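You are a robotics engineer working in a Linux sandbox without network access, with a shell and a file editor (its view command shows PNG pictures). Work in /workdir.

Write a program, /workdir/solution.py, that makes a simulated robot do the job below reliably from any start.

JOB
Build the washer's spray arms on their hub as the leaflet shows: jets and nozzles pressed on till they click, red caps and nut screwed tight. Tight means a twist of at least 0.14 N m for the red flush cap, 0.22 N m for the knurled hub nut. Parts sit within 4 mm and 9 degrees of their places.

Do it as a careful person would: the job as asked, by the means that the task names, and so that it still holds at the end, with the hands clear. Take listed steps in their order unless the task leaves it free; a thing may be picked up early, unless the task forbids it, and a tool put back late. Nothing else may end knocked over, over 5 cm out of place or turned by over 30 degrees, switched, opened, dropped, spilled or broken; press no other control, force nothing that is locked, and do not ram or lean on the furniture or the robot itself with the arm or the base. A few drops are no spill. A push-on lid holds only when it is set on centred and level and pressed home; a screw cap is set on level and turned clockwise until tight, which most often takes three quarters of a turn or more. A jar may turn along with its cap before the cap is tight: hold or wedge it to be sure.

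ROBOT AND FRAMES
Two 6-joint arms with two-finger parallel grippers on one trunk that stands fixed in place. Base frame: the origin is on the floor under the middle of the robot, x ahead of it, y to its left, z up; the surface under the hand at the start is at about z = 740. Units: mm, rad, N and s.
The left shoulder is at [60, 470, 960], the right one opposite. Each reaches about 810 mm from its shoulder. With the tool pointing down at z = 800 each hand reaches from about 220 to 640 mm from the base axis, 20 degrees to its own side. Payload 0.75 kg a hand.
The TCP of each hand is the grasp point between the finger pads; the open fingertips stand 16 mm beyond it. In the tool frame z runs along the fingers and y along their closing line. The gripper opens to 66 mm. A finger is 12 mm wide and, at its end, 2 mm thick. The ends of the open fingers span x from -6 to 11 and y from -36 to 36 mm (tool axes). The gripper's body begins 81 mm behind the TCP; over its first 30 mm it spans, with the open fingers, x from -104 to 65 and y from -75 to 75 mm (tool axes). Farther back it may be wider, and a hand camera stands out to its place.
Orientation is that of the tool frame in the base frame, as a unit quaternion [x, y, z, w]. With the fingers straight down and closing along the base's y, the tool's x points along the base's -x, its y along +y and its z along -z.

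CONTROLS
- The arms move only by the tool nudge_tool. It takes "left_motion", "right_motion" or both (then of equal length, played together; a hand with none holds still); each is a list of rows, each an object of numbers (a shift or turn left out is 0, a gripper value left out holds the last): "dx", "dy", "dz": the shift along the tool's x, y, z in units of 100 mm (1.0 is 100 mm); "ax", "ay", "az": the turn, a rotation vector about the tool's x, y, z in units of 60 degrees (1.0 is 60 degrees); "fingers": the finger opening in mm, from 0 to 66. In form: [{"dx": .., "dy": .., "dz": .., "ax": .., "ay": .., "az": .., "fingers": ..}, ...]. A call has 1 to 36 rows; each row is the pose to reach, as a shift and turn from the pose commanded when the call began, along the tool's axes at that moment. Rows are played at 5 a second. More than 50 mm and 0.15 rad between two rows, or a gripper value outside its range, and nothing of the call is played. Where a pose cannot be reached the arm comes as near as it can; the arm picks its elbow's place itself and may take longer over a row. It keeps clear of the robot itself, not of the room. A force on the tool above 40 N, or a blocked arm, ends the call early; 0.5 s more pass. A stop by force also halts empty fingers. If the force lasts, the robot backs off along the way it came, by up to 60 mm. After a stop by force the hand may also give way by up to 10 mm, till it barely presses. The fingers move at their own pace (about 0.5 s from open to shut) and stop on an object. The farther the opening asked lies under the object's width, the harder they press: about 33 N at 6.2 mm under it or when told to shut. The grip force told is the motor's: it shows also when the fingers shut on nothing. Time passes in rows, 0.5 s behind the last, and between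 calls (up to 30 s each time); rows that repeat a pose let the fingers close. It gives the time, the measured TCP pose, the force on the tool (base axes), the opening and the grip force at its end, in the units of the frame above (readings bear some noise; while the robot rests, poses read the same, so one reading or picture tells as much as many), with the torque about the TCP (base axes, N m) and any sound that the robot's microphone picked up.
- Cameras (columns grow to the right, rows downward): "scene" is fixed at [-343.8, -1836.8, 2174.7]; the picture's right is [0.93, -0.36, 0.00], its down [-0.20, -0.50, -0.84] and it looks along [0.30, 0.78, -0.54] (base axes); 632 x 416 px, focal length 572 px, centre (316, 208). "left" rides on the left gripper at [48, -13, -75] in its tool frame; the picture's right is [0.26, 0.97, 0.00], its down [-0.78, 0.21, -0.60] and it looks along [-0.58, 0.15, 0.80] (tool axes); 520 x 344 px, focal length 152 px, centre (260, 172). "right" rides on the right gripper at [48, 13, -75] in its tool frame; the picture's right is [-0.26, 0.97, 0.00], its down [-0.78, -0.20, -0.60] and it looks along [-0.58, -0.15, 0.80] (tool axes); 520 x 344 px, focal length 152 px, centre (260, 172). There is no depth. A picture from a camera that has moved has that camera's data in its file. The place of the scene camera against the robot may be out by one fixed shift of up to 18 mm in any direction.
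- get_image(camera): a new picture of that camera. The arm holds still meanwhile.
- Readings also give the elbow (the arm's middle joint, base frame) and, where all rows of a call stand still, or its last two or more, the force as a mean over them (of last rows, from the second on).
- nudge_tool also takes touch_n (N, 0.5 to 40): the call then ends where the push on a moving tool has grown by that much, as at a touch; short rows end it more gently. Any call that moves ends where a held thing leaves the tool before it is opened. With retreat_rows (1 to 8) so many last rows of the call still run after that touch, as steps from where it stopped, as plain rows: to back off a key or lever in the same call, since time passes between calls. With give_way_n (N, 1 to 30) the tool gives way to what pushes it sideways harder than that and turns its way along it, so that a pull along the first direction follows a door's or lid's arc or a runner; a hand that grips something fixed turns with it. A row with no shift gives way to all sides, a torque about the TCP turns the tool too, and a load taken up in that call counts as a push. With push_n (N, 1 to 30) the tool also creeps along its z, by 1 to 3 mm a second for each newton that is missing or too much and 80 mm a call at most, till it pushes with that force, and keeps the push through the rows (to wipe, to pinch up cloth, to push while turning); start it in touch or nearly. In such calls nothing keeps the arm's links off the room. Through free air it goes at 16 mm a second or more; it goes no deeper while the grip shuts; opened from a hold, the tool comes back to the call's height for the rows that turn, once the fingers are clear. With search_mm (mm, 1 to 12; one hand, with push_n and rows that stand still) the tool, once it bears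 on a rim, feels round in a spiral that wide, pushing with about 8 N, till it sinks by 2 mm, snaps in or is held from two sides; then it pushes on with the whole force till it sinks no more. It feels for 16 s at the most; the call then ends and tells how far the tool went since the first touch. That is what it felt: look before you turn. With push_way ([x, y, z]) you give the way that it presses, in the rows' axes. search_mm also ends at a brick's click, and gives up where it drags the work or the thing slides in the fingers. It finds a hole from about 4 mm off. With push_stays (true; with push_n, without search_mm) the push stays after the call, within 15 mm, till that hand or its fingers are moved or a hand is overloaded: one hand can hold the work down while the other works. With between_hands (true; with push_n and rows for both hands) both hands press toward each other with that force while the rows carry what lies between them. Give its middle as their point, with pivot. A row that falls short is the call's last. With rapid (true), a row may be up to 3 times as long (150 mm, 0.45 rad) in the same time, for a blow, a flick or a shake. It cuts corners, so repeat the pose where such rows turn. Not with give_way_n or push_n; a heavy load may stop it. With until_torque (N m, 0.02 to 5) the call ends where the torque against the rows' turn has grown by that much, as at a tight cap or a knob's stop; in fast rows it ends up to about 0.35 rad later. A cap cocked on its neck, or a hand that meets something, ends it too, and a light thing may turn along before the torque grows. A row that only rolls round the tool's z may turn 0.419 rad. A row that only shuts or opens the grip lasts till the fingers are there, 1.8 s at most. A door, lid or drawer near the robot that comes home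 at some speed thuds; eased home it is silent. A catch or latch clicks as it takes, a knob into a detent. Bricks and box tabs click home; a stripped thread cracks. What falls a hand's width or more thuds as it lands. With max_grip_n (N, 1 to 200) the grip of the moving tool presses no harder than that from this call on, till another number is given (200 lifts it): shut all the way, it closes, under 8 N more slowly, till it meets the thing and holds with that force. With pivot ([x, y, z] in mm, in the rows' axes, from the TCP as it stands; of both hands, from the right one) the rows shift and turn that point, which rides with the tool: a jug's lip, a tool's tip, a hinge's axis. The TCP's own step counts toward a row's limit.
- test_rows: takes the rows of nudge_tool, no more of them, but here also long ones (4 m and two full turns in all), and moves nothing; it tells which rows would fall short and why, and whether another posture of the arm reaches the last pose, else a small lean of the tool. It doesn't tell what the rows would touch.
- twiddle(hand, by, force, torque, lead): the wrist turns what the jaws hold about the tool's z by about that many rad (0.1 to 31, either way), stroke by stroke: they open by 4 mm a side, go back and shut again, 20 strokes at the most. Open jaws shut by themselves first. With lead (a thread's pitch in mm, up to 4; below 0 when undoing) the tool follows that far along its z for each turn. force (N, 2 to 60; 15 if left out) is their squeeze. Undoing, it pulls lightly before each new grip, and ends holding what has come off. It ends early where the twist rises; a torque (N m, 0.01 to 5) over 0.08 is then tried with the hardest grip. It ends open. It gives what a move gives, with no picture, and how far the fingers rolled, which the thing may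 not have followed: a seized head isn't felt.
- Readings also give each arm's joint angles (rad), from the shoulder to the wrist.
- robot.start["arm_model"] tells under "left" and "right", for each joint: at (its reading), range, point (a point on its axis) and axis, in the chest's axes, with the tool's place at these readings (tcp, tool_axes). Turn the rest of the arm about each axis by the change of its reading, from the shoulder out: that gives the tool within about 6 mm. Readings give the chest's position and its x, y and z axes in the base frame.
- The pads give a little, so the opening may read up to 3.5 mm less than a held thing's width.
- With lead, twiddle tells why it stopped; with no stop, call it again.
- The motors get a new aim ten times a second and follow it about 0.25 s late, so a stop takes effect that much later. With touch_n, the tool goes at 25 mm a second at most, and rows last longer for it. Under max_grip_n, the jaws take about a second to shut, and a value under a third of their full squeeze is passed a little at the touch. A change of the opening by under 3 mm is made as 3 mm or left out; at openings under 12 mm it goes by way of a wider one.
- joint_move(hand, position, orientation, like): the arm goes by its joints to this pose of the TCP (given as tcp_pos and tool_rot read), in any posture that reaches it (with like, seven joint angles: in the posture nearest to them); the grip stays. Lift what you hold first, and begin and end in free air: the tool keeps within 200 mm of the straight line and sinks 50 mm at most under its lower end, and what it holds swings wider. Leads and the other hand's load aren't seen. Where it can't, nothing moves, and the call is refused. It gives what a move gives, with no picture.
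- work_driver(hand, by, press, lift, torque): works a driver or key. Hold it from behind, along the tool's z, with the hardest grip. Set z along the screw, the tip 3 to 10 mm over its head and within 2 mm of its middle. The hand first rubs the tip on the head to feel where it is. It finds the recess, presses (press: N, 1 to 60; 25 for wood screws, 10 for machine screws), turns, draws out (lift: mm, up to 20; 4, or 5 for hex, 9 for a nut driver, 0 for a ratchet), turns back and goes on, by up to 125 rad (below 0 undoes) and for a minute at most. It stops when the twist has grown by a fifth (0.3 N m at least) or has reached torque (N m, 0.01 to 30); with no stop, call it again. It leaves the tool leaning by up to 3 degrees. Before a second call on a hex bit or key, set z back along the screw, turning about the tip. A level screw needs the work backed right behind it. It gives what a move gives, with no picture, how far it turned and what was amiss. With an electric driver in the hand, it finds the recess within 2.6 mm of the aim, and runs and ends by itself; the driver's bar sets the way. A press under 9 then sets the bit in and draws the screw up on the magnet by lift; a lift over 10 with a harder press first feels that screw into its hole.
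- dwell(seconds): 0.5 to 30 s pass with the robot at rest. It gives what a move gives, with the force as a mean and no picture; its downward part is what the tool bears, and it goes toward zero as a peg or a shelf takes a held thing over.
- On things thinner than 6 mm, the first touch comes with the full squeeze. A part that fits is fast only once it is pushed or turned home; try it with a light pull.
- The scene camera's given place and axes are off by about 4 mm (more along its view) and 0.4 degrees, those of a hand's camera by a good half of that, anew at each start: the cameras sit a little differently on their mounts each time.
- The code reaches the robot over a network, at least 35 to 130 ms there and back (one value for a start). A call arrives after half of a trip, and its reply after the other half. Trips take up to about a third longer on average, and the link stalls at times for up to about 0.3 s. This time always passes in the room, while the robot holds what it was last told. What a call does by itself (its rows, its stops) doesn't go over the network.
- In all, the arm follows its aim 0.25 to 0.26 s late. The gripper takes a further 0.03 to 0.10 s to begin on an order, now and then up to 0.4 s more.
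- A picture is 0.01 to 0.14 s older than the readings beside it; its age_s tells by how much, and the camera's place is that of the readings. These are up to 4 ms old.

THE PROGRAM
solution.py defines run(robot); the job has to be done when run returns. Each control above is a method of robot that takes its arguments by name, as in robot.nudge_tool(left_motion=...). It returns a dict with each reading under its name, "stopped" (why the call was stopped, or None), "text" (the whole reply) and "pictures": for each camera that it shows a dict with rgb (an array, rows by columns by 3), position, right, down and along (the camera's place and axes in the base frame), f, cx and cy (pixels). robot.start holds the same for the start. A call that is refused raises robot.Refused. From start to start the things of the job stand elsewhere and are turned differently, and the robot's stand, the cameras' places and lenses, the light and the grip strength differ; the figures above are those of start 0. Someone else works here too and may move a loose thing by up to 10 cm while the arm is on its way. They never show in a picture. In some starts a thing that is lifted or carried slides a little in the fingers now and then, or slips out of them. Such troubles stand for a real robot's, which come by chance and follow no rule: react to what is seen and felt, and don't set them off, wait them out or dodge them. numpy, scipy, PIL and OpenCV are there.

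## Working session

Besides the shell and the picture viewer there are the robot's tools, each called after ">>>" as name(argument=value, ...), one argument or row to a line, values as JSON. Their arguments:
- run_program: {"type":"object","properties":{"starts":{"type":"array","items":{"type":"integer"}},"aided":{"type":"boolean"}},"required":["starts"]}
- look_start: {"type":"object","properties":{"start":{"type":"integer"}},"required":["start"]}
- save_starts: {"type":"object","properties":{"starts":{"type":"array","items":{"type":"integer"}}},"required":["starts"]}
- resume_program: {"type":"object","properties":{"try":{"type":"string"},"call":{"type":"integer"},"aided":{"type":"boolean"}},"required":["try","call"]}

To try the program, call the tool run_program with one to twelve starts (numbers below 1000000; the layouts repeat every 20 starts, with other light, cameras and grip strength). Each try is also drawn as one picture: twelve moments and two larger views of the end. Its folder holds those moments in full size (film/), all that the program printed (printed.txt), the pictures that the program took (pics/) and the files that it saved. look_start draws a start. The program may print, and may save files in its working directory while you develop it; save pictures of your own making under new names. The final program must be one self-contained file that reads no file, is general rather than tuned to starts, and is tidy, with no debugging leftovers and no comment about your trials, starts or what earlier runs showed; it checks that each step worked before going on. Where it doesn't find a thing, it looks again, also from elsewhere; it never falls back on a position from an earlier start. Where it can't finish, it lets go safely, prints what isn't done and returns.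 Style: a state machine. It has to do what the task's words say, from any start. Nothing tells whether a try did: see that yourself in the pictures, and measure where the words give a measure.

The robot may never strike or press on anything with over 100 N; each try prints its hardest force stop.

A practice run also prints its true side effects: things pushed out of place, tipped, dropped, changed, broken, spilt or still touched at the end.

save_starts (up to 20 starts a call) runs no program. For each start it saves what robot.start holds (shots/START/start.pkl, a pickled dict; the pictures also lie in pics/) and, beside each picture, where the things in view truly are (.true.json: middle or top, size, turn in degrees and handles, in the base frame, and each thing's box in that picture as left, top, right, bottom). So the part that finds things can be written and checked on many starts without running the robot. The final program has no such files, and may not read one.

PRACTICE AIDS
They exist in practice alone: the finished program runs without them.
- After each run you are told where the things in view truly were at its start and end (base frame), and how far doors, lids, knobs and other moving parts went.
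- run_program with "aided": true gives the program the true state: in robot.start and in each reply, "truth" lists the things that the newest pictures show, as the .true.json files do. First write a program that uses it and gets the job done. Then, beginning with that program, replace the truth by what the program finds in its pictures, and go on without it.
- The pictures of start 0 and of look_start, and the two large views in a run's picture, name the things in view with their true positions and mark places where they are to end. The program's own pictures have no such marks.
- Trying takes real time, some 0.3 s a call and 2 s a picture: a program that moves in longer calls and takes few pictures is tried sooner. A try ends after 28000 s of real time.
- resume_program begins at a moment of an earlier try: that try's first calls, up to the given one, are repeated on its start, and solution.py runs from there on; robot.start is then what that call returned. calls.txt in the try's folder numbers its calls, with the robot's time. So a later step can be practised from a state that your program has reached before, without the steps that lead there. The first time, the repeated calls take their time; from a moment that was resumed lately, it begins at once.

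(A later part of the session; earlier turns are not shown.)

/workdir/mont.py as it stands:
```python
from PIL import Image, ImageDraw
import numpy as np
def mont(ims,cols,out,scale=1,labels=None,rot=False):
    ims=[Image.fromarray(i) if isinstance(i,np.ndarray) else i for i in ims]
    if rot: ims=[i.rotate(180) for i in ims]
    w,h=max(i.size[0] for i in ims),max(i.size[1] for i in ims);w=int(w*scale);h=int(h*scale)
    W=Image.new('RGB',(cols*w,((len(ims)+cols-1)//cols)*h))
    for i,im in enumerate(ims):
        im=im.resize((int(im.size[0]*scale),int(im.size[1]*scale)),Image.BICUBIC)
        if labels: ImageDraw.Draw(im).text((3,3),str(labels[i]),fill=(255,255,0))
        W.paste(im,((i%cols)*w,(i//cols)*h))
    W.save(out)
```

```bash
cd /workdir && ls && cat kin.py lib1.py && cat vis0.py fing.py
```

```text
ba.py
ba2.py
cal1.py
cal2.py
e1.py
e2.py
e3.py
e4.py
fing.py
geo.py
kin.py
lay.py
lib0.py
lib1.py
mont.py
orth.py
pics
runs
servo.py
shots
solution.py
start0
v
vis0.py
import numpy as np
from scipy.spatial.transform import Rotation as Rot
np.set_printoptions(precision=2, suppress=True, linewidth=170)
def Rx(a): c,s=np.cos(a),np.sin(a); return np.array([[1,0,0],[0,c,-s],[0,s,c]])
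def Ry(a): c,s=np.cos(a),np.sin(a); return np.array([[c,0,s],[0,1,0],[-s,0,c]])
def Rz(a): c,s=np.cos(a),np.sin(a); return np.array([[c,-s,0],[s,c,0],[0,0,1]])
UP=np.array([59.55,0,300.]); FORE=300.; HAND=199.8
def fk(side,q):
    # side +1 left, -1 right; q six angles
    R0=Rz(-side*q[0]); R1=R0@Ry(q[1]); p=np.array([60,470.*side,960])+R1@UP
    R2=R1@Ry(q[2]); p=p+R2[:,2]*FORE
    R=R2@Rz(-side*q[3])@Ry(q[4])@Rz(-side*q[5])
    return p+R[:,2]*HAND,R
def ik(side,p,R):
    w=p-R[:,2]*HAND-np.array([60,470.*side,960])
    a=np.arctan2(w[1],w[0]); r=np.hypot(w[0],w[1]); d=np.linalg.norm(w); U=np.linalg.norm(UP); off=np.arctan2(UP[0],UP[2])
    c=(d*d-U*U-FORE*FORE)/(2*U*FORE)
    if abs(c)>1: return None
    e=np.arccos(c); q1=np.arctan2(r,w[2])-np.arctan2(FORE*np.sin(e),U+FORE*np.cos(e))-off; q2=e+off
    M=(Rz(a)@Ry(q1+q2)).T@R
    q4=np.arccos(np.clip(M[2,2],-1,1)); q3=np.arctan2(M[1,2],M[0,2]); q5=np.arctan2(M[2,1],-M[2,0])
    return np.array([-side*a,q1,q2,-side*q3,q4,-side*q5])
def six(q): return np.array([q[0],q[1],q[3],q[4],q[5],q[6]])
def tool(yaw,tilt): return Rz(yaw)@Ry(np.pi-tilt)
import pickle, time
class Arm:
    def __init__(s, robot, name):
        s.r=robot; s.n=name; s.side=1 if name=='left' else -1; s.read(robot.start); s.cp=s.p.copy(); s.cR=s.R.copy(); s.log=[]
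    def read(s, rep):
        s.rep=rep
        s.p=np.array(rep[s.n+'_tcp_pos'],float); s.R=Rot.from_quat(rep[s.n+'_tool_rot']).as_matrix()
        s.F=np.array(rep[s.n+'_force']); s.T=np.array(rep[s.n+'_wrist_torque']); s.open=rep[s.n+'_opening']; s.q=six(rep[s.n+'_joint angles'])
    def rec(s,tag):
        s.log.append(dict(tag=tag,cp=s.cp.copy(),cR=s.cR.copy(),p=s.p,R=s.R,q=s.q,F=s.F,T=s.T,t=s.rep['time_s']))
    def row(s,p,R,f=None):
        d=s.cR.T@(p-s.cp)/100; a=Rot.from_matrix(s.cR.T@R).as_rotvec()/(np.pi/3)
        r=dict(dx=d[0],dy=d[1],dz=d[2],ax=a[0],ay=a[1],az=a[2])
        r={k:float(v) for k,v in r.items()}
        if f is not None: r['fingers']=float(f)
        return r
    def play(s,poses,f=None,tag='',**kw):
        rep=s.r.nudge_tool(**{s.n+'_motion':[s.row(p,R,f) for p,R in poses]},**kw)
        s.read(rep); s.cp,s.cR=poses[-1]; s.rec(tag)
        if rep['stopped']: print('STOP',rep['stopped'])
        return rep
    def go(s,p=None,R=None,f=None,step=35,hold=0,tag='',**kw):
        p=s.cp.copy() if p is None else np.array(p,float); R=s.cR if R is None else R
        assert ik(s.side,p,R) is not None and ik(s.side,p,R)[2]>0.33, ('reach',p)
        rv=Rot.from_matrix(s.cR.T@R).as_rotvec()
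        n=max(1,int(np.ceil(max(np.linalg.norm(p-s.cp)/step,np.linalg.norm(rv)/0.14))))
        if n+hold>36:
            s.go((p+s.cp)/2,s.cR@Rot.from_rotvec(rv/2).as_matrix(),f,step,0,**kw); return s.go(p,R,f,step,hold,**kw)
        poses=[(s.cp+(p-s.cp)*i/n, s.cR@Rot.from_rotvec(rv*i/n).as_matrix()) for i in range(1,n+1)]
        return s.play(poses+[poses[-1]]*hold,f,tag,**kw)
    def jump(s,p,R):
        rep=s.r.joint_move(hand=s.n,position=[float(v) for v in p],orientation=[float(v) for v in Rot.from_matrix(R).as_quat()])
        s.read(rep); s.cp=np.array(p,float); s.cR=R; s.rec('jump'); return rep
    def dwell(s,t):
        rep=s.r.dwell(seconds=t); s.read(rep); s.rec('dwell'); return rep
    def pic(s,cam=None):
        rep=s.r.get_image(camera=cam or s.n)
        p=rep['pictures'][cam or s.n]; p.update(q=s.q.copy(),tcp=s.p.copy(),R=s.R.copy(),side=s.side,cp=s.cp.copy(),cR=s.cR.copy(),F=s.F,T=s.T,open=s.open)
        return p
from cal2 import *
from mont import mont
def lathe(profile,n=48):
    a=np.arange(n)*2*np.pi/n
    return np.concatenate([np.c_[r*np.cos(a),r*np.sin(a),np.full(n,z)] for r,z in profile])
def box(a,b,z0,z1): return np.array([(x,y,z) for x in(-a,a) for y in(-b,b) for z in(z0,z1)],float)
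def hull_samples(pos,C,X,gap=2.0):
    d=(X-pos)@C
    if d[:,2].min()<15: return None
    uv=prj(pos,C,X); i=cv2.convexHull(uv.astype('f4'),clockwise=False,returnPoints=False)[:,0]; j=np.roll(i,-1)
    e=uv[j]-uv[i]; L=np.linalg.norm(e,axis=1); s=np.r_[0,np.cumsum(L)]
    t=np.arange(gap/2,s[-1],gap); k=np.searchsorted(s,t,side='right')-1; f=(t-s[k])/L[k]
    n=np.c_[e[k,1],-e[k,0]]/L[k,None]
    u=uv[i[k]]+f[:,None]*e[k]
    n*=np.sign(((u-u.mean(0))*n).sum())
    keep=(L[k]<6)|((f*L[k]>2)&((1-f)*L[k]>2))
    return u[keep],n[keep],np.c_[i[k],j[k]][keep],f[keep]
def find(img,u,n,reach):
    ts=np.arange(-reach-1.5,reach+1.6,0.5); tg=np.c_[-n[:,1],n[:,0]]
    pr=0
    for s in(-1,0,1):
        p=(u+s*tg)[:,None]+ts[None,:,None]*n[:,None]-0.5
        pr=pr+cv2.remap(img,p[...,0].astype('f4'),p[...,1].astype('f4'),cv2.INTER_LINEAR,borderMode=cv2.BORDER_REPLICATE)/3
    g=pr[:,:-4]-pr[:,4:]; t=ts[2:-2]
    k=np.argmax(g[:,1:-1]*np.exp(-0.5*(t[1:-1]/reach)**2),1)+1; r=np.arange(len(u))
    for _ in range(2):
        k=np.clip(k+(g[r,k+1]>g[r,k])-(g[r,k-1]>g[r,k]).astype(int),1,len(t)-2)
    a,b,c=g[r,k-1],g[r,k],g[r,k+1]
    ok=(b>=a)&(b>=c)
    off=t[k]+0.25*(a-c)/np.minimum(a-2*b+c,-1e-6)
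    return off,np.where(ok,b,0)
def feats(rgb):
    f=cv2.GaussianBlur(rgb.astype('f4'),(0,0),0.6); t=np.median(f[:110].reshape(-1,3),0); f=f/t
    return f
W={'dark':(-1/3,-1/3,-1/3),'blue jet':(-1,0,1),'red flush cap':(1,-1,0),'yellow nozzle':(.6,.4,-1),'green spacer':(-.7,1,-.3)}
def fingermask(rgb):
    f=feats(rgb).mean(2); m=(f<0.42).astype('u1'); m=cv2.morphologyEx(m,cv2.MORPH_OPEN,np.ones((3,3)))
    return m
from vis0 import *
# fit finger silhouette lines over many cameras
pics=[]
for s in range(20):
    d=pickle.load(open(f'shots/{s}/start.pkl','rb'))
    for n,sd in(('left',1),('right',-1)):
        pics.append(dict(rgb=d['pictures'][n]['rgb'],side=sd,open=66,cam=(s,sd)))
P=pickle.load(open('runs/007_start0/pics.pkl','rb'))
for k,p in P.items():
    if k[0]=='f' and 30<p['open']<60: pics.append(dict(rgb=p['rgb'],side=p['side'],open=p['open'],cam=(0,p['side'])))
def mount(side):
    al=np.array([-.578,.1535*side,.8015]); ri=np.array([.257*side,.9665,0]); ri/=np.linalg.norm(ri); al-=ri*(al@ri); al/=np.linalg.norm(al)
    return np.array([48.2,-12.1*side,-74.6]),np.array([ri,np.cross(al,ri),al]).T
# lines: outer (A'->K), tip (A->B), inner (B->H)
g0=np.array([6,2,16, 14,13,-20, 6,0,16, -6,0,16, -20,0,-40.])
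def lines(g):
    g=g.reshape(-1,3); return [(g[0],g[1],0.1,0.8),(g[2],g[3],0.25,0.75),(g[3],g[4],0.05,0.8)]
cams=sorted({p['cam'] for p in pics})
def samples(p,g,m):
    pos,C=mount(p['side']); out=[]
    for sg in(-1,1):
        tr=lambda v: np.array([v[0],sg*(v[1]+p['open']/2),v[2]])
        cen=prj(pos+m,C,tr([0,3,-5]))
        for li,(a,b,f0,f1) in enumerate(lines(g)):
            ua,ub=prj(pos+m,C,tr(a)),prj(pos+m,C,tr(b)); e=(ub-ua)/np.linalg.norm(ub-ua); n=np.array([e[1],-e[0]]); n*=np.sign(n@(ua-cen))
            out.append((ua,ub,n,f0,f1))
    return out
g=g0.copy(); M={c:np.zeros(3) for c in cams}
for p in pics: p['img']=-feats(p['rgb']).mean(2)
for it,reach in enumerate((10,7,5,3,2,2)):
    for p in pics:
        p['e']=[]
        for ua,ub,n,f0,f1 in samples(p,g,M[p['cam']]):
            f=np.linspace(f0,f1,max(3,int(np.linalg.norm(ub-ua)*(f1-f0)/4))); u=ua+f[:,None]*(ub-ua); nn=np.tile(n,(len(f),1))
            off,st=find(p['img'],u,nn,reach); p['e'].append((u+off[:,None]*nn)[st>0.15])
    def pres(p,g,m): return np.concatenate([(e-ua)@n for (ua,ub,n,_,_),e in zip(samples(p,g,m),p['e'])])
    free=[0,1,3,4,6,9,12,13]
    def unpack(x):
        gg=g0.copy(); gg[free]=x[:len(free)]; return gg,dict(zip(cams,x[len(free):].reshape(-1,3)))
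    def res(x):
        gg,MM=unpack(x); return np.concatenate([pres(p,gg,MM[p['cam']]) for p in pics]+[x[len(free):]/2*0.5,(gg-g0)*0.05])
    from scipy.sparse import lil_matrix
    x0=np.r_[g[free],np.concatenate([M[c] for c in cams])]; S=lil_matrix((len(res(x0)),len(x0))); S[:,:len(free)]=1; i=0
    for p in pics:
        n=sum(map(len,p['e'])); j=len(free)+3*cams.index(p['cam']); S[i:i+n,j:j+3]=1; i+=n
    for j in range(3*len(cams)): S[i+j,len(free)+j]=1
    r=least_squares(res,x0,jac_sparsity=S,loss='soft_l1',f_scale=0.5,max_nfev=15); g,M=unpack(r.x)
    print(reach,np.median(abs(r.fun)),g)
A=np.array([M[c] for c in cams]); print(A.mean(0),A.std(0),abs(A).max(0)); print(M[(0,1)],M[(0,-1)],M[(9,1)],M[(9,-1)],M[(15,1)],M[(15,-1)])
pickle.dump(M,open('v/mounts.pkl','wb'))
ims=[]
for p in pics[:4]+pics[-4:]:
    im=cv2.resize(p['rgb'],None,fx=3,fy=3,interpolation=cv2.INTER_CUBIC)
    for ua,ub,n,_,_ in samples(p,g,M[p['cam']]): cv2.line(im,tuple((ua*3).astype(int)),tuple((ub*3).astype(int)),(255,0,0),1)
    ims.append(im[300:700,480:1080])
mont(ims,4,'v/a.png',0.8)
```

```bash
cd /workdir && cat ba.py ba2.py cal1.py cal2.py orth.py mont.py
```

```text
from vis0 import *
import sys
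MOUNT=pickle.load(open('v/mounts.pkl','rb'))
def mount(side):
    al=np.array([-.578,.1535*side,.8015]); ri=np.array([.257*side,.9665,0]); ri/=np.linalg.norm(ri); al-=ri*(al@ri); al/=np.linalg.norm(al)
    return np.array([48.2,-12.1*side,-74.6]),np.array([ri,np.cross(al,ri),al]).T
def motorq(p):
    pos,C=mount(p['side']); R=p['C']@C.T; t=p['position']-R@pos
    q=p['q'].copy()
    # refine q so that fk matches the camera's data
    def r(q):
        a,B=fk(p['side'],q); return np.r_[a+B@pos-p['position'],Rot.from_matrix(B@R.T).as_rotvec()*300,(q-p['q'])*50]
    return least_squares(r,q).x
def fmask(p,m):
    pos,C=mount(p['side']); M=np.zeros((344,520),'u1')
    for sg in(-1,1):
        for body in([(8.6,2.4,16),(8.6,0,16),(-1,0,16),(21,28,-44),(21,0,-44),(-26,5,-55),(-26,28,-55)],[(x,y,z) for x,z in((19,-38),(26,-45),(29,-52),(24,-62),(-20,-62)) for y in(0,26)]):
            X=np.array(body,float); X[:,1]=sg*(X[:,1]+p['open']/2)
            u=prj(pos+m,C,X); cv2.fillConvexPoly(M,cv2.convexHull(np.round(u-.5).astype('i4')),1)
    M[250:]=1
    return cv2.dilate(M,np.ones((9,9)))
def shapes(g):
    return {'plate':box(g[0],g[0],0,g[1]),
     'blue jet':lathe([(g[2],0),(g[2],g[3]),(g[2]*g[4],15.5),(g[5],18)]),
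     'yellow nozzle':lathe([(g[6],0),(g[6],g[7]),(g[8],17)]),
     'red flush cap':lathe([(g[9],0),(g[9],g[10]),(g[9]-1,16)]),
     'green spacer':lathe([(g[11],0),(g[11],26)])}
G0=np.array([55,8,9.4,12,0.78,3.5,7.8,12,4,14,15,17.])
def cam(p,x,e=0):
    t=p['tau']; dq=x[:6]+x[6:12]*t+e
    a,R=fk(p['side'],p['qm']+dq); pos,C=mount(p['side'])
    return a+R@(pos+p['m']+x[12:15]),R@Rot.from_rotvec(x[15:18]).as_matrix()@C
def edge(u,n,ij,f): return ((u[ij[:,0]]*(1-f)+u[ij[:,1]]*f)*n).sum(1)
def run(s,hub,extra=(),free_e=0):
    P=pickle.load(open(f'v/cal{s}b.pkl','rb'))
    T={(t['name'],tuple(t['centre'])):t for p in P for t in p['truth'] if t['name'] in W}
    objs=[['plate',np.array([*hub,0.])]]+[[n,np.array([c[0],c[1],0.])] for n,c in T]
    X={}
    for side in(1,-1):
        c=[p for p in P if p['side']==side][0]['cal']; X[side]=np.r_[c[:12],c[12:15]-MOUNT[(s,side)],c[15:18]]
    for p in P:
        p['qm']=motorq(p); p['tau']=grav(p['side'],p['q']); p['m']=MOUNT[(s,p['side'])]; p['f']=feats(p['rgb']); p['mask']=fmask(p,p['m']); p['e']=np.zeros(6)
    g=G0.copy(); sig=np.r_[[0.04]*6,[1e-6,.004,.004,.02,.02,1e-6],[.3]*3,[.003]*3]
    def place(o,S): return S[o[0]]@Rz(o[1][2]).T+[o[1][0],o[1][1],740]
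    for it,reach in enumerate((4,3,3,2,2,2,1.5)):
        S=shapes(g)
        for p in P:
            pos,C=cam(p,X[p['side']],p['e']); p['o']=[]
            for oi,o in enumerate(objs):
                h=hull_samples(pos,C,place(o,S),2.5)
                if h is None: continue
                u,n,ij,f=h; ok=(u[:,0]>4)&(u[:,0]<516)&(u[:,1]>4)&(u[:,1]<340); u,n,ij,f=u[ok],n[ok],ij[ok],f[ok]
                if len(u)<6: continue
                ok=p['mask'][u[:,1].astype(int),u[:,0].astype(int)]==0; u,n,ij,f=u[ok],n[ok],ij[ok],f[ok]
                if len(u)<6: continue
                off,st=find(p['f']@np.array(W['dark' if oi==0 else o[0]],'f4'),u,n,reach if oi==0 else min(reach,3)); ok=st>(0.25 if oi==0 else 0.12)
                if ok.mean()>0.6: p['o'].append((oi,(n[ok],ij[ok],f[ok,None]),((u+off[:,None]*n)*n).sum(1)[ok]))
        def pres(p,x,e,S,ob):
            pos,C=cam(p,x,e)
            return np.concatenate([edge(prj(pos,C,place(ob[oi],S)),*n)-d for oi,n,d in p['o']]+[np.zeros(0)])
        no=len(objs); N=36+12+3*no+6*len(P); H=np.zeros((N,N)); b=np.zeros(N); allr=[]
        Sg=[shapes(g+1e-3*np.eye(12)[k]) for k in range(12)]
        for pi,p in enumerate(P):
            x=X[p['side']]; r=pres(p,x,p['e'],S,objs); p['r']=r
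            if not len(r): continue
            J=np.zeros((len(r),N)); o0=0 if p['side']==1 else 18
            for k in range(18): J[:,o0+k]=(pres(p,x+1e-5*np.eye(18)[k],p['e'],S,objs)-r)/1e-5
            for k in range(12): J[:,36+k]=(pres(p,x,p['e'],Sg[k],objs)-r)/1e-3
            idx=np.concatenate([[oi]*len(d) for oi,n,d in p['o']]).astype(int)
            for k in range(3):
                J[np.arange(len(r)),48+3*idx+k]=(pres(p,x,p['e'],S,[[o[0],o[1]+1e-4*np.eye(3)[k]] for o in objs])-r)/1e-4
            J[:,48+3*no+6*pi:][:,:6]=J[:,o0:o0+6]
            w=1/(1+(r/(reach/3))**2)/0.4**2; H+=J.T@(J*w[:,None]); b+=J.T@(w*r); allr.append(r)
        cur=np.r_[X[1],X[-1],g-G0,np.concatenate([o[1]*[0,0,1] for o in objs]),np.concatenate([p['e'] for p in P])]
        sg=np.r_[sig,sig,[1 if it>1 else 1e-3]*12,[5,5,.02],[5,5,1e-5]*(no-1),[free_e+1e-6]*(6*len(P))]
        d=-np.linalg.solve(H+np.diag(1/sg**2),b+cur/sg**2)
        X[1]=X[1]+d[:18]; X[-1]=X[-1]+d[18:36]; g=g+d[36:48]
        for i,o in enumerate(objs): o[1]=o[1]+d[48+3*i:51+3*i]
        for i,p in enumerate(P): p['e']=p['e']+d[48+3*no+6*i:][:6]
    r=np.concatenate(allr); print(s,'n',len(r),'med',np.median(abs(r)).round(3),'g',g,'hub',objs[0][1]*[1,1,57.3])
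    for sd in(1,-1): print('  off',np.degrees(X[sd][:6]),'comp',X[sd][7:11]*1e3,'m',X[sd][12:15],np.degrees(X[sd][15:]))
    print('  parts-truth',np.array([o[1][:2]-c[:2] for o,(n,c) in zip(objs[1:],T)]).T)
    return P,X,objs,g
if __name__=='__main__':
    for s,hub in((0,(470,100)),(9,(470,-5)),(15,(520,-5))):
        for fe in(0,0.004):
            P,X,objs,g=run(s,hub,free_e=fe)
        E=np.array([p['e'] for p in P if len(p['r'])>150]); print('  e std mrad',E.std(0)*1e3,len(E))
        for p in P: p.pop('f')
        pickle.dump((P,X,objs,g),open(f'v/ba{s}.pkl','wb'))
from ba import *
import ba
# linearised per-picture information, with parts fixed near the truth; compare error models
def prepare(s):
    P,X,objs,g=pickle.load(open(f'v/ba{s}.pkl','rb')); S=shapes(g); no=len(objs)
    T=list({(t['name'],tuple(t['centre'])):t for p in P for t in p['truth'] if t['name'] in W})
    place=lambda o:S[o[0]]@Rz(o[1][2]).T+[o[1][0],o[1][1],740]
    out=[]
    for p in P:
        if sum(len(d) for _,_,d in p['o'])<40: continue
        pos,C=cam(p,X[p['side']],p['e'])
        def f(v,ob=objs): return np.concatenate([edge(prj(pos+v[:3],Rot.from_rotvec(v[3:]).as_matrix()@C,place(ob[oi])),*n)-d for oi,n,d in p['o']])
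        r=f(np.zeros(6)); J=np.zeros((len(r),6+3*no)); idx=np.concatenate([[oi]*len(d) for oi,n,d in p['o']]).astype(int)
        for k in range(6): J[:,k]=(f(1e-5*np.eye(6)[k])-r)/1e-5
        for k in range(3): J[np.arange(len(r)),6+3*idx+k]=(f(np.zeros(6),[[o[0],o[1]+1e-4*np.eye(3)[k]] for o in objs])-r)/1e-4
        w=np.sqrt(1/(1+(r/.5)**2))/0.5
        Q,Rr=np.linalg.qr(J*w[:,None]); out.append(dict(p=p,pos=pos,C=C,A=Rr,b=Q.T@(r*w)))
    d0=np.array([[0,0,-objs[0][1][2]]]+[[c[0]-o[1][0],c[1]-o[1][1],0] for o,(n,c) in zip(objs[1:],T)])
    return out,d0,objs
def model(p,x):
    side=p['side']; t=p['tau']; qc=ik(side,p['cp'],p['cR']); dirn=np.tanh((qc-p['qm']+[0,.019,.008,0,0,0])/0.003)
    q=p['qm']+x[:6]+x[6:12]*t+x[18:24]*np.tanh(t/0.05)+x[24:30]*dirn+x[39:45]*(p['qm']-[.6,.3,1.6,0,.9,0])
    R0=Rot.from_rotvec([x[33],x[34],0]).as_matrix()@Rz(-side*q[0]); R1=R0@Ry(q[1]); a=np.array([60,470.*side,960])+x[30:33]+R1@(UP*(1+x[35]/300))
    R2=R1@Ry(q[2]); a=a+R2[:,2]*(FORE+x[36]); R=R2@Rz(-side*q[3])@Ry(q[4])@Rz(-side*q[5]); a=a+R[:,2]*(HAND+x[37])
    pos,C=mount(side)
    return a+R@(pos+p['m']+x[12:15]),R@Rot.from_rotvec(x[15:18]).as_matrix()@C
base=np.full(45,1e-7); base[:6]=.04; base[12:15]=.3; base[15:18]=.004
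def var(**k):
    s=base.copy()
    if k.get('comp'): s[7:11]=[.004,.004,.02,.02]
    if k.get('play'): s[21:23]=.005
    if k.get('dirn'): s[24:30]=.005
    if k.get('sh'): s[30:33]=5
    if k.get('tilt'): s[33:35]=.01
    if k.get('len'): s[35:38]=3
    if k.get('gain'): s[39:45]=.02
    return s
for s in(0,9,15):
    D,d0,objs=prepare(s); no=len(objs)
    for name in('','comp','comp sh','comp sh tilt','comp sh len','comp sh dirn','comp sh play','comp sh gain','comp sh tilt len dirn play gain'):
        sg=var(**{k:1 for k in name.split()}); so=np.array([[20,20,1e-5]]+[[.35,.35,1e-5]]*(no-1))
        def res(z):
            X={1:z[:45]*sg,-1:z[45:90]*sg}; o=(z[90:].reshape(-1,3)*so+d0).ravel(); rr=[]
            for d in D:
                pos,C=model(d['p'],X[d['p']['side']]); v=np.r_[pos-d['pos'],Rot.from_matrix(C@d['C'].T).as_rotvec(),o]; rr.append(d['A']@v+d['b'])
            return np.concatenate(rr+[z])
        z=np.zeros(90+3*no); act=np.where(np.r_[sg,sg,so.ravel()]>2e-5)[0]
        for it in range(2):
            r=res(z); J=np.array([(res(z+1e-3*np.eye(len(z))[k])-r)/1e-3 for k in act]).T; z[act]-=np.linalg.lstsq(J,r,rcond=None)[0]
        print(s,name,round((res(z)**2).sum()),'hub',objs[0][1][:2]+z[90:92]*20)
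        if name=='comp sh' or len(name)>20:
            for x in(z[:45]*sg,z[45:90]*sg): print('    off',np.degrees(x[:6]),'comp',x[7:11]*1e3,'sh',x[30:33],*(['play',x[21:23]*1e3,'dirn',x[24:30]*1e3,'tilt',x[33:35]*1e3,'len',x[35:38],'gain',x[39:45]*1e3] if len(name)>20 else []))
from kin import *; import pickle, cv2, sys
from scipy.optimize import least_squares
from geo import proj
def blobs(rgb):
    f=rgb.astype('f4'); r,g,b=f[...,0],f[...,1],f[...,2]; s=r+g+b+30
    out={}
    for n,m in (('blue jet',(b-r)/s>0.12),('red flush cap',(r-g)/s>0.25),('yellow nozzle',((g-b)/s>0.17)&((r-g)/s<0.2)&(r>g)),('green spacer',(g-r)/s>0.1)):
        if n=='green spacer': m&=(g>b*1.2)
        if n=='blue jet': m&=(b>g*1.2)
        k,lab,st,c=cv2.connectedComponentsWithStats(m.astype('u1'))
        out[n]=[(c[i]+0.5,st[i,4]) for i in range(1,k) if st[i,4]>12]
    return out

def prj(pos,C,P,f=152.4):
    d=(P-pos)@C; return d[...,:2]/d[...,2:]*f+[260,172]
def load(path):
    P=pickle.load(open(path,'rb'))
    T={(t['name'],tuple(t['centre'])):t for p in P for t in p['truth'] if t['name'] in('blue jet','red flush cap','yellow nozzle')}
    for p in P:
        B=blobs(p['rgb']); C=np.array([p['right'],p['down'],p['along']]).T; U,_,V=np.linalg.svd(C); C=U@V; p['C']=C; pos=p['position']
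        cand=[]
        for (n,c),t in T.items():
            X=np.array(c,float); d=(X-pos)@C
            if d[2]<40: continue
            u=prj(pos,C,X); A=t['size'][0]*t['size'][2]*(152.4/d[2])**2*np.linalg.norm(d)/d[2]
            for b,a in B[n]:
                if np.linalg.norm(b-u)<35 and 0.7*A<a<2.2*A and 8<b[0]<512 and 8<b[1]<336: cand.append((X,b))
        p['obs']=[]
        if len(cand)<4: continue
        X=np.array([c[0] for c in cand]);Y=np.array([c[1] for c in cand])
        def res(x): return (prj(pos+x[:3],Rot.from_rotvec(x[3:]).as_matrix()@C,X)-Y)
        best=None
        for i in range(len(cand)):
            x=np.zeros(6)
            x=least_squares(lambda x:np.r_[res(x)[i],x[:3]/10,x[3:]/0.05],x).x
            for sc in (4,1.5):
                x=least_squares(lambda x:np.r_[res(x).ravel()/sc,x[:3]/30,x[3:]/0.15],x,loss='cauchy').x
            e=np.linalg.norm(res(x),axis=1); sc=np.exp(-e**2/2).sum()
            if best is None or sc>best[0]: best=(sc,x,e)
        ok=best[2]<1.5
        if ok.sum()>=4: p['obs']=list(zip(X[ok],Y[ok])); p['x']=best[1]
    return P
if __name__=='__main__':
  for s in (0,9,15):
    P=load(f'runs/006_start{s}/pics.pkl')
    pickle.dump(P,open(f'v/cal{s}.pkl','wb'))
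    print(s,[len(p['obs']) for p in P])
    if s==0:
      for p in P:
        if len(p['obs'])>4:
            x=p['x']; dR=Rot.from_rotvec(x[3:]).as_matrix()
            tcp=p['position']+x[:3]+dR@(p['tcp']-p['position'])
            print(p['side'],p['q'],'dcam',x[:3],'dtcp',tcp-p['tcp'],'rot tool',np.degrees(p['R'].T@x[3:]))
from cal1 import *
def frames(side,q):
    R0=Rz(-side*q[0]); R1=R0@Ry(q[1]); s=np.array([60,470.*side,960]); e=s+R1@UP
    R2=R1@Ry(q[2]); w=e+R2[:,2]*FORE
    R3=R2@Rz(-side*q[3]); R=R3@Ry(q[4])@Rz(-side*q[5]); p=w+R[:,2]*HAND
    ax=np.array([[0,0,-side],R0[:,1],R0[:,1],-side*R2[:,2],R3[:,1],-side*R[:,2]]); pt=np.array([s,s,e,w,w,w])
    return p,R,ax,pt
def grav(side,q):
    p,R,ax,pt=frames(side,q); g=np.array([0,0,-9.81])
    ms=[(1,0.8,(pt[1]+pt[2])/2),(2,0.8,(pt[2]+pt[3])/2),(5,1.0,pt[3]+R[:,2]*80)]
    return np.array([sum(ax[j]@np.cross((c-pt[j])/1000,m*g) for k,m,c in ms if k>=j) for j in range(6)])
def campose(p,x):
    side=p['side']; q=p['q']; p0,R0=fk(side,q)
    t=grav(side,q)
    dq=x[:6]+x[6:12]*t+x[18:24]*np.tanh(t/0.1)
    p1,R1=fk(side,q+dq)
    cp=R0.T@(p['position']-p0)+x[12:15]; cC=Rot.from_rotvec(x[15:18]).as_matrix()@R0.T@p['C']
    return p1+R1@cp,R1@cC
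if __name__=='__main__':
 for s in (0,9,15):
  PP=pickle.load(open(f'v/cal{s}.pkl','rb'))
  T={(t['name'],tuple(t['centre'])):t for p in PP for t in p['truth'] if t['name'] in('blue jet','red flush cap','yellow nozzle')}
  for side in (1,-1):
    P=[p for p in PP if p['side']==side]
    sig=np.r_[[0.05]*6,[1e-6,.005,.005,.03,.03,1e-6],[2]*3,[.004]*3,[1e-6]*6]
    x=np.zeros(24)
    def res(x): return np.concatenate([(prj(*campose(p,x),np.array([o[0] for o in p['obs']]))-np.array([o[1] for o in p['obs']])).ravel() for p in P if p['obs']]+[x/sig*0.5])
    for it in range(3):
        x=least_squares(res,x,x_scale=sig,loss='soft_l1').x
        for p in P:
            B=blobs(p['rgb']); pos,C=campose(p,x); p['obs']=[]
            for (n,c),t in T.items():
                X=np.array(c,float); d=(X-pos)@C
                if d[2]<40: continue
                u=prj(pos,C,X); A=t['size'][0]*t['size'][2]*(152.4/d[2])**2*np.linalg.norm(d)/d[2]
                for b,a in B[n]:
                    if np.linalg.norm(b-u)<5 and 0.7*A<a<2.2*A and 8<b[0]<512 and 8<b[1]<336: p['obs'].append((X,b))
    r=res(x)[:-24]
    print(s,side,len(r)//2,'rms',r.std().round(2),'med',np.median(abs(r)).round(2),'off',np.degrees(x[:6]),'comp',x[7:11]*1e3,'mount',x[12:15],np.degrees(x[15:18]))
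    for p in P: p['cal']=x
  pickle.dump(PP,open(f'v/cal{s}b.pkl','wb'))
from cal2 import *; from mont import mont
def getcal(s,side): return [p['cal'] for p in pickle.load(open(f'v/cal{s}b.pkl','rb')) if p['side']==side][0]
def prep(p):
    C=np.array([p['right'],p['down'],p['along']]).T; U,_,V=np.linalg.svd(C); p['C']=U@V
    if len(p['q'])==7: p['q']=six(p['q'])
def orth(rgb,pos,C,o,ex,ey,nx,ny,res,grid=10):
    a=np.arange(-nx,nx+1e-6,res); b=np.arange(ny,-ny-1e-6,-res); A,B=np.meshgrid(a,b)
    X=np.array(o)+A[...,None]*np.array(ex)+B[...,None]*np.array(ey); uv=prj(pos,C,X)-0.5
    im=cv2.remap(rgb,uv[...,0].astype('f4'),uv[...,1].astype('f4'),cv2.INTER_CUBIC)
    if grid:
        for g in np.arange(-400,401,grid):
            for h in np.arange(-400,401,grid):
                if abs(g)<=nx and abs(h)<=ny: cv2.circle(im,(int(round((g+nx)/res)),int(round((ny-h)/res))),1,(255,0,0) if g%50==0 and h%50==0 else (0,255,255),-1)
    return im
if __name__=='__main__':
    P=pickle.load(open('runs/004_start0/pics.pkl','rb')); cal={1:getcal(0,1),-1:getcal(0,-1)}
    for k,p in P.items():
        p['side']=1 if k[0]=='a' else -1; prep(p); p['pose']=campose(p,cal[p['side']])
    a=np.radians(1); ims=[]
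    for k in ('a5','a6','a8'): ims.append(orth(P[k]['rgb'],*P[k]['pose'],[496,345,764],[np.cos(a),np.sin(a),0],[-np.sin(a),np.cos(a),0],180,32,0.2))
    for k in ('r0','r1','r2'): ims.append(orth(P[k]['rgb'],*P[k]['pose'],[430,-178,756],[1,0,0],[0,1,0],180,28,0.2))
    mont(ims,1,'v/a.png')
from PIL import Image, ImageDraw
import numpy as np
def mont(ims,cols,out,scale=1,labels=None,rot=False):
    ims=[Image.fromarray(i) if isinstance(i,np.ndarray) else i for i in ims]
    if rot: ims=[i.rotate(180) for i in ims]
    w,h=max(i.size[0] for i in ims),max(i.size[1] for i in ims);w=int(w*scale);h=int(h*scale)
    W=Image.new('RGB',(cols*w,((len(ims)+cols-1)//cols)*h))
    for i,im in enumerate(ims):
        im=im.resize((int(im.size[0]*scale),int(im.size[1]*scale)),Image.BICUBIC)
        if labels: ImageDraw.Draw(im).text((3,3),str(labels[i]),fill=(255,255,0))
        W.paste(im,((i%cols)*w,(i//cols)*h))
    W.save(out)
```

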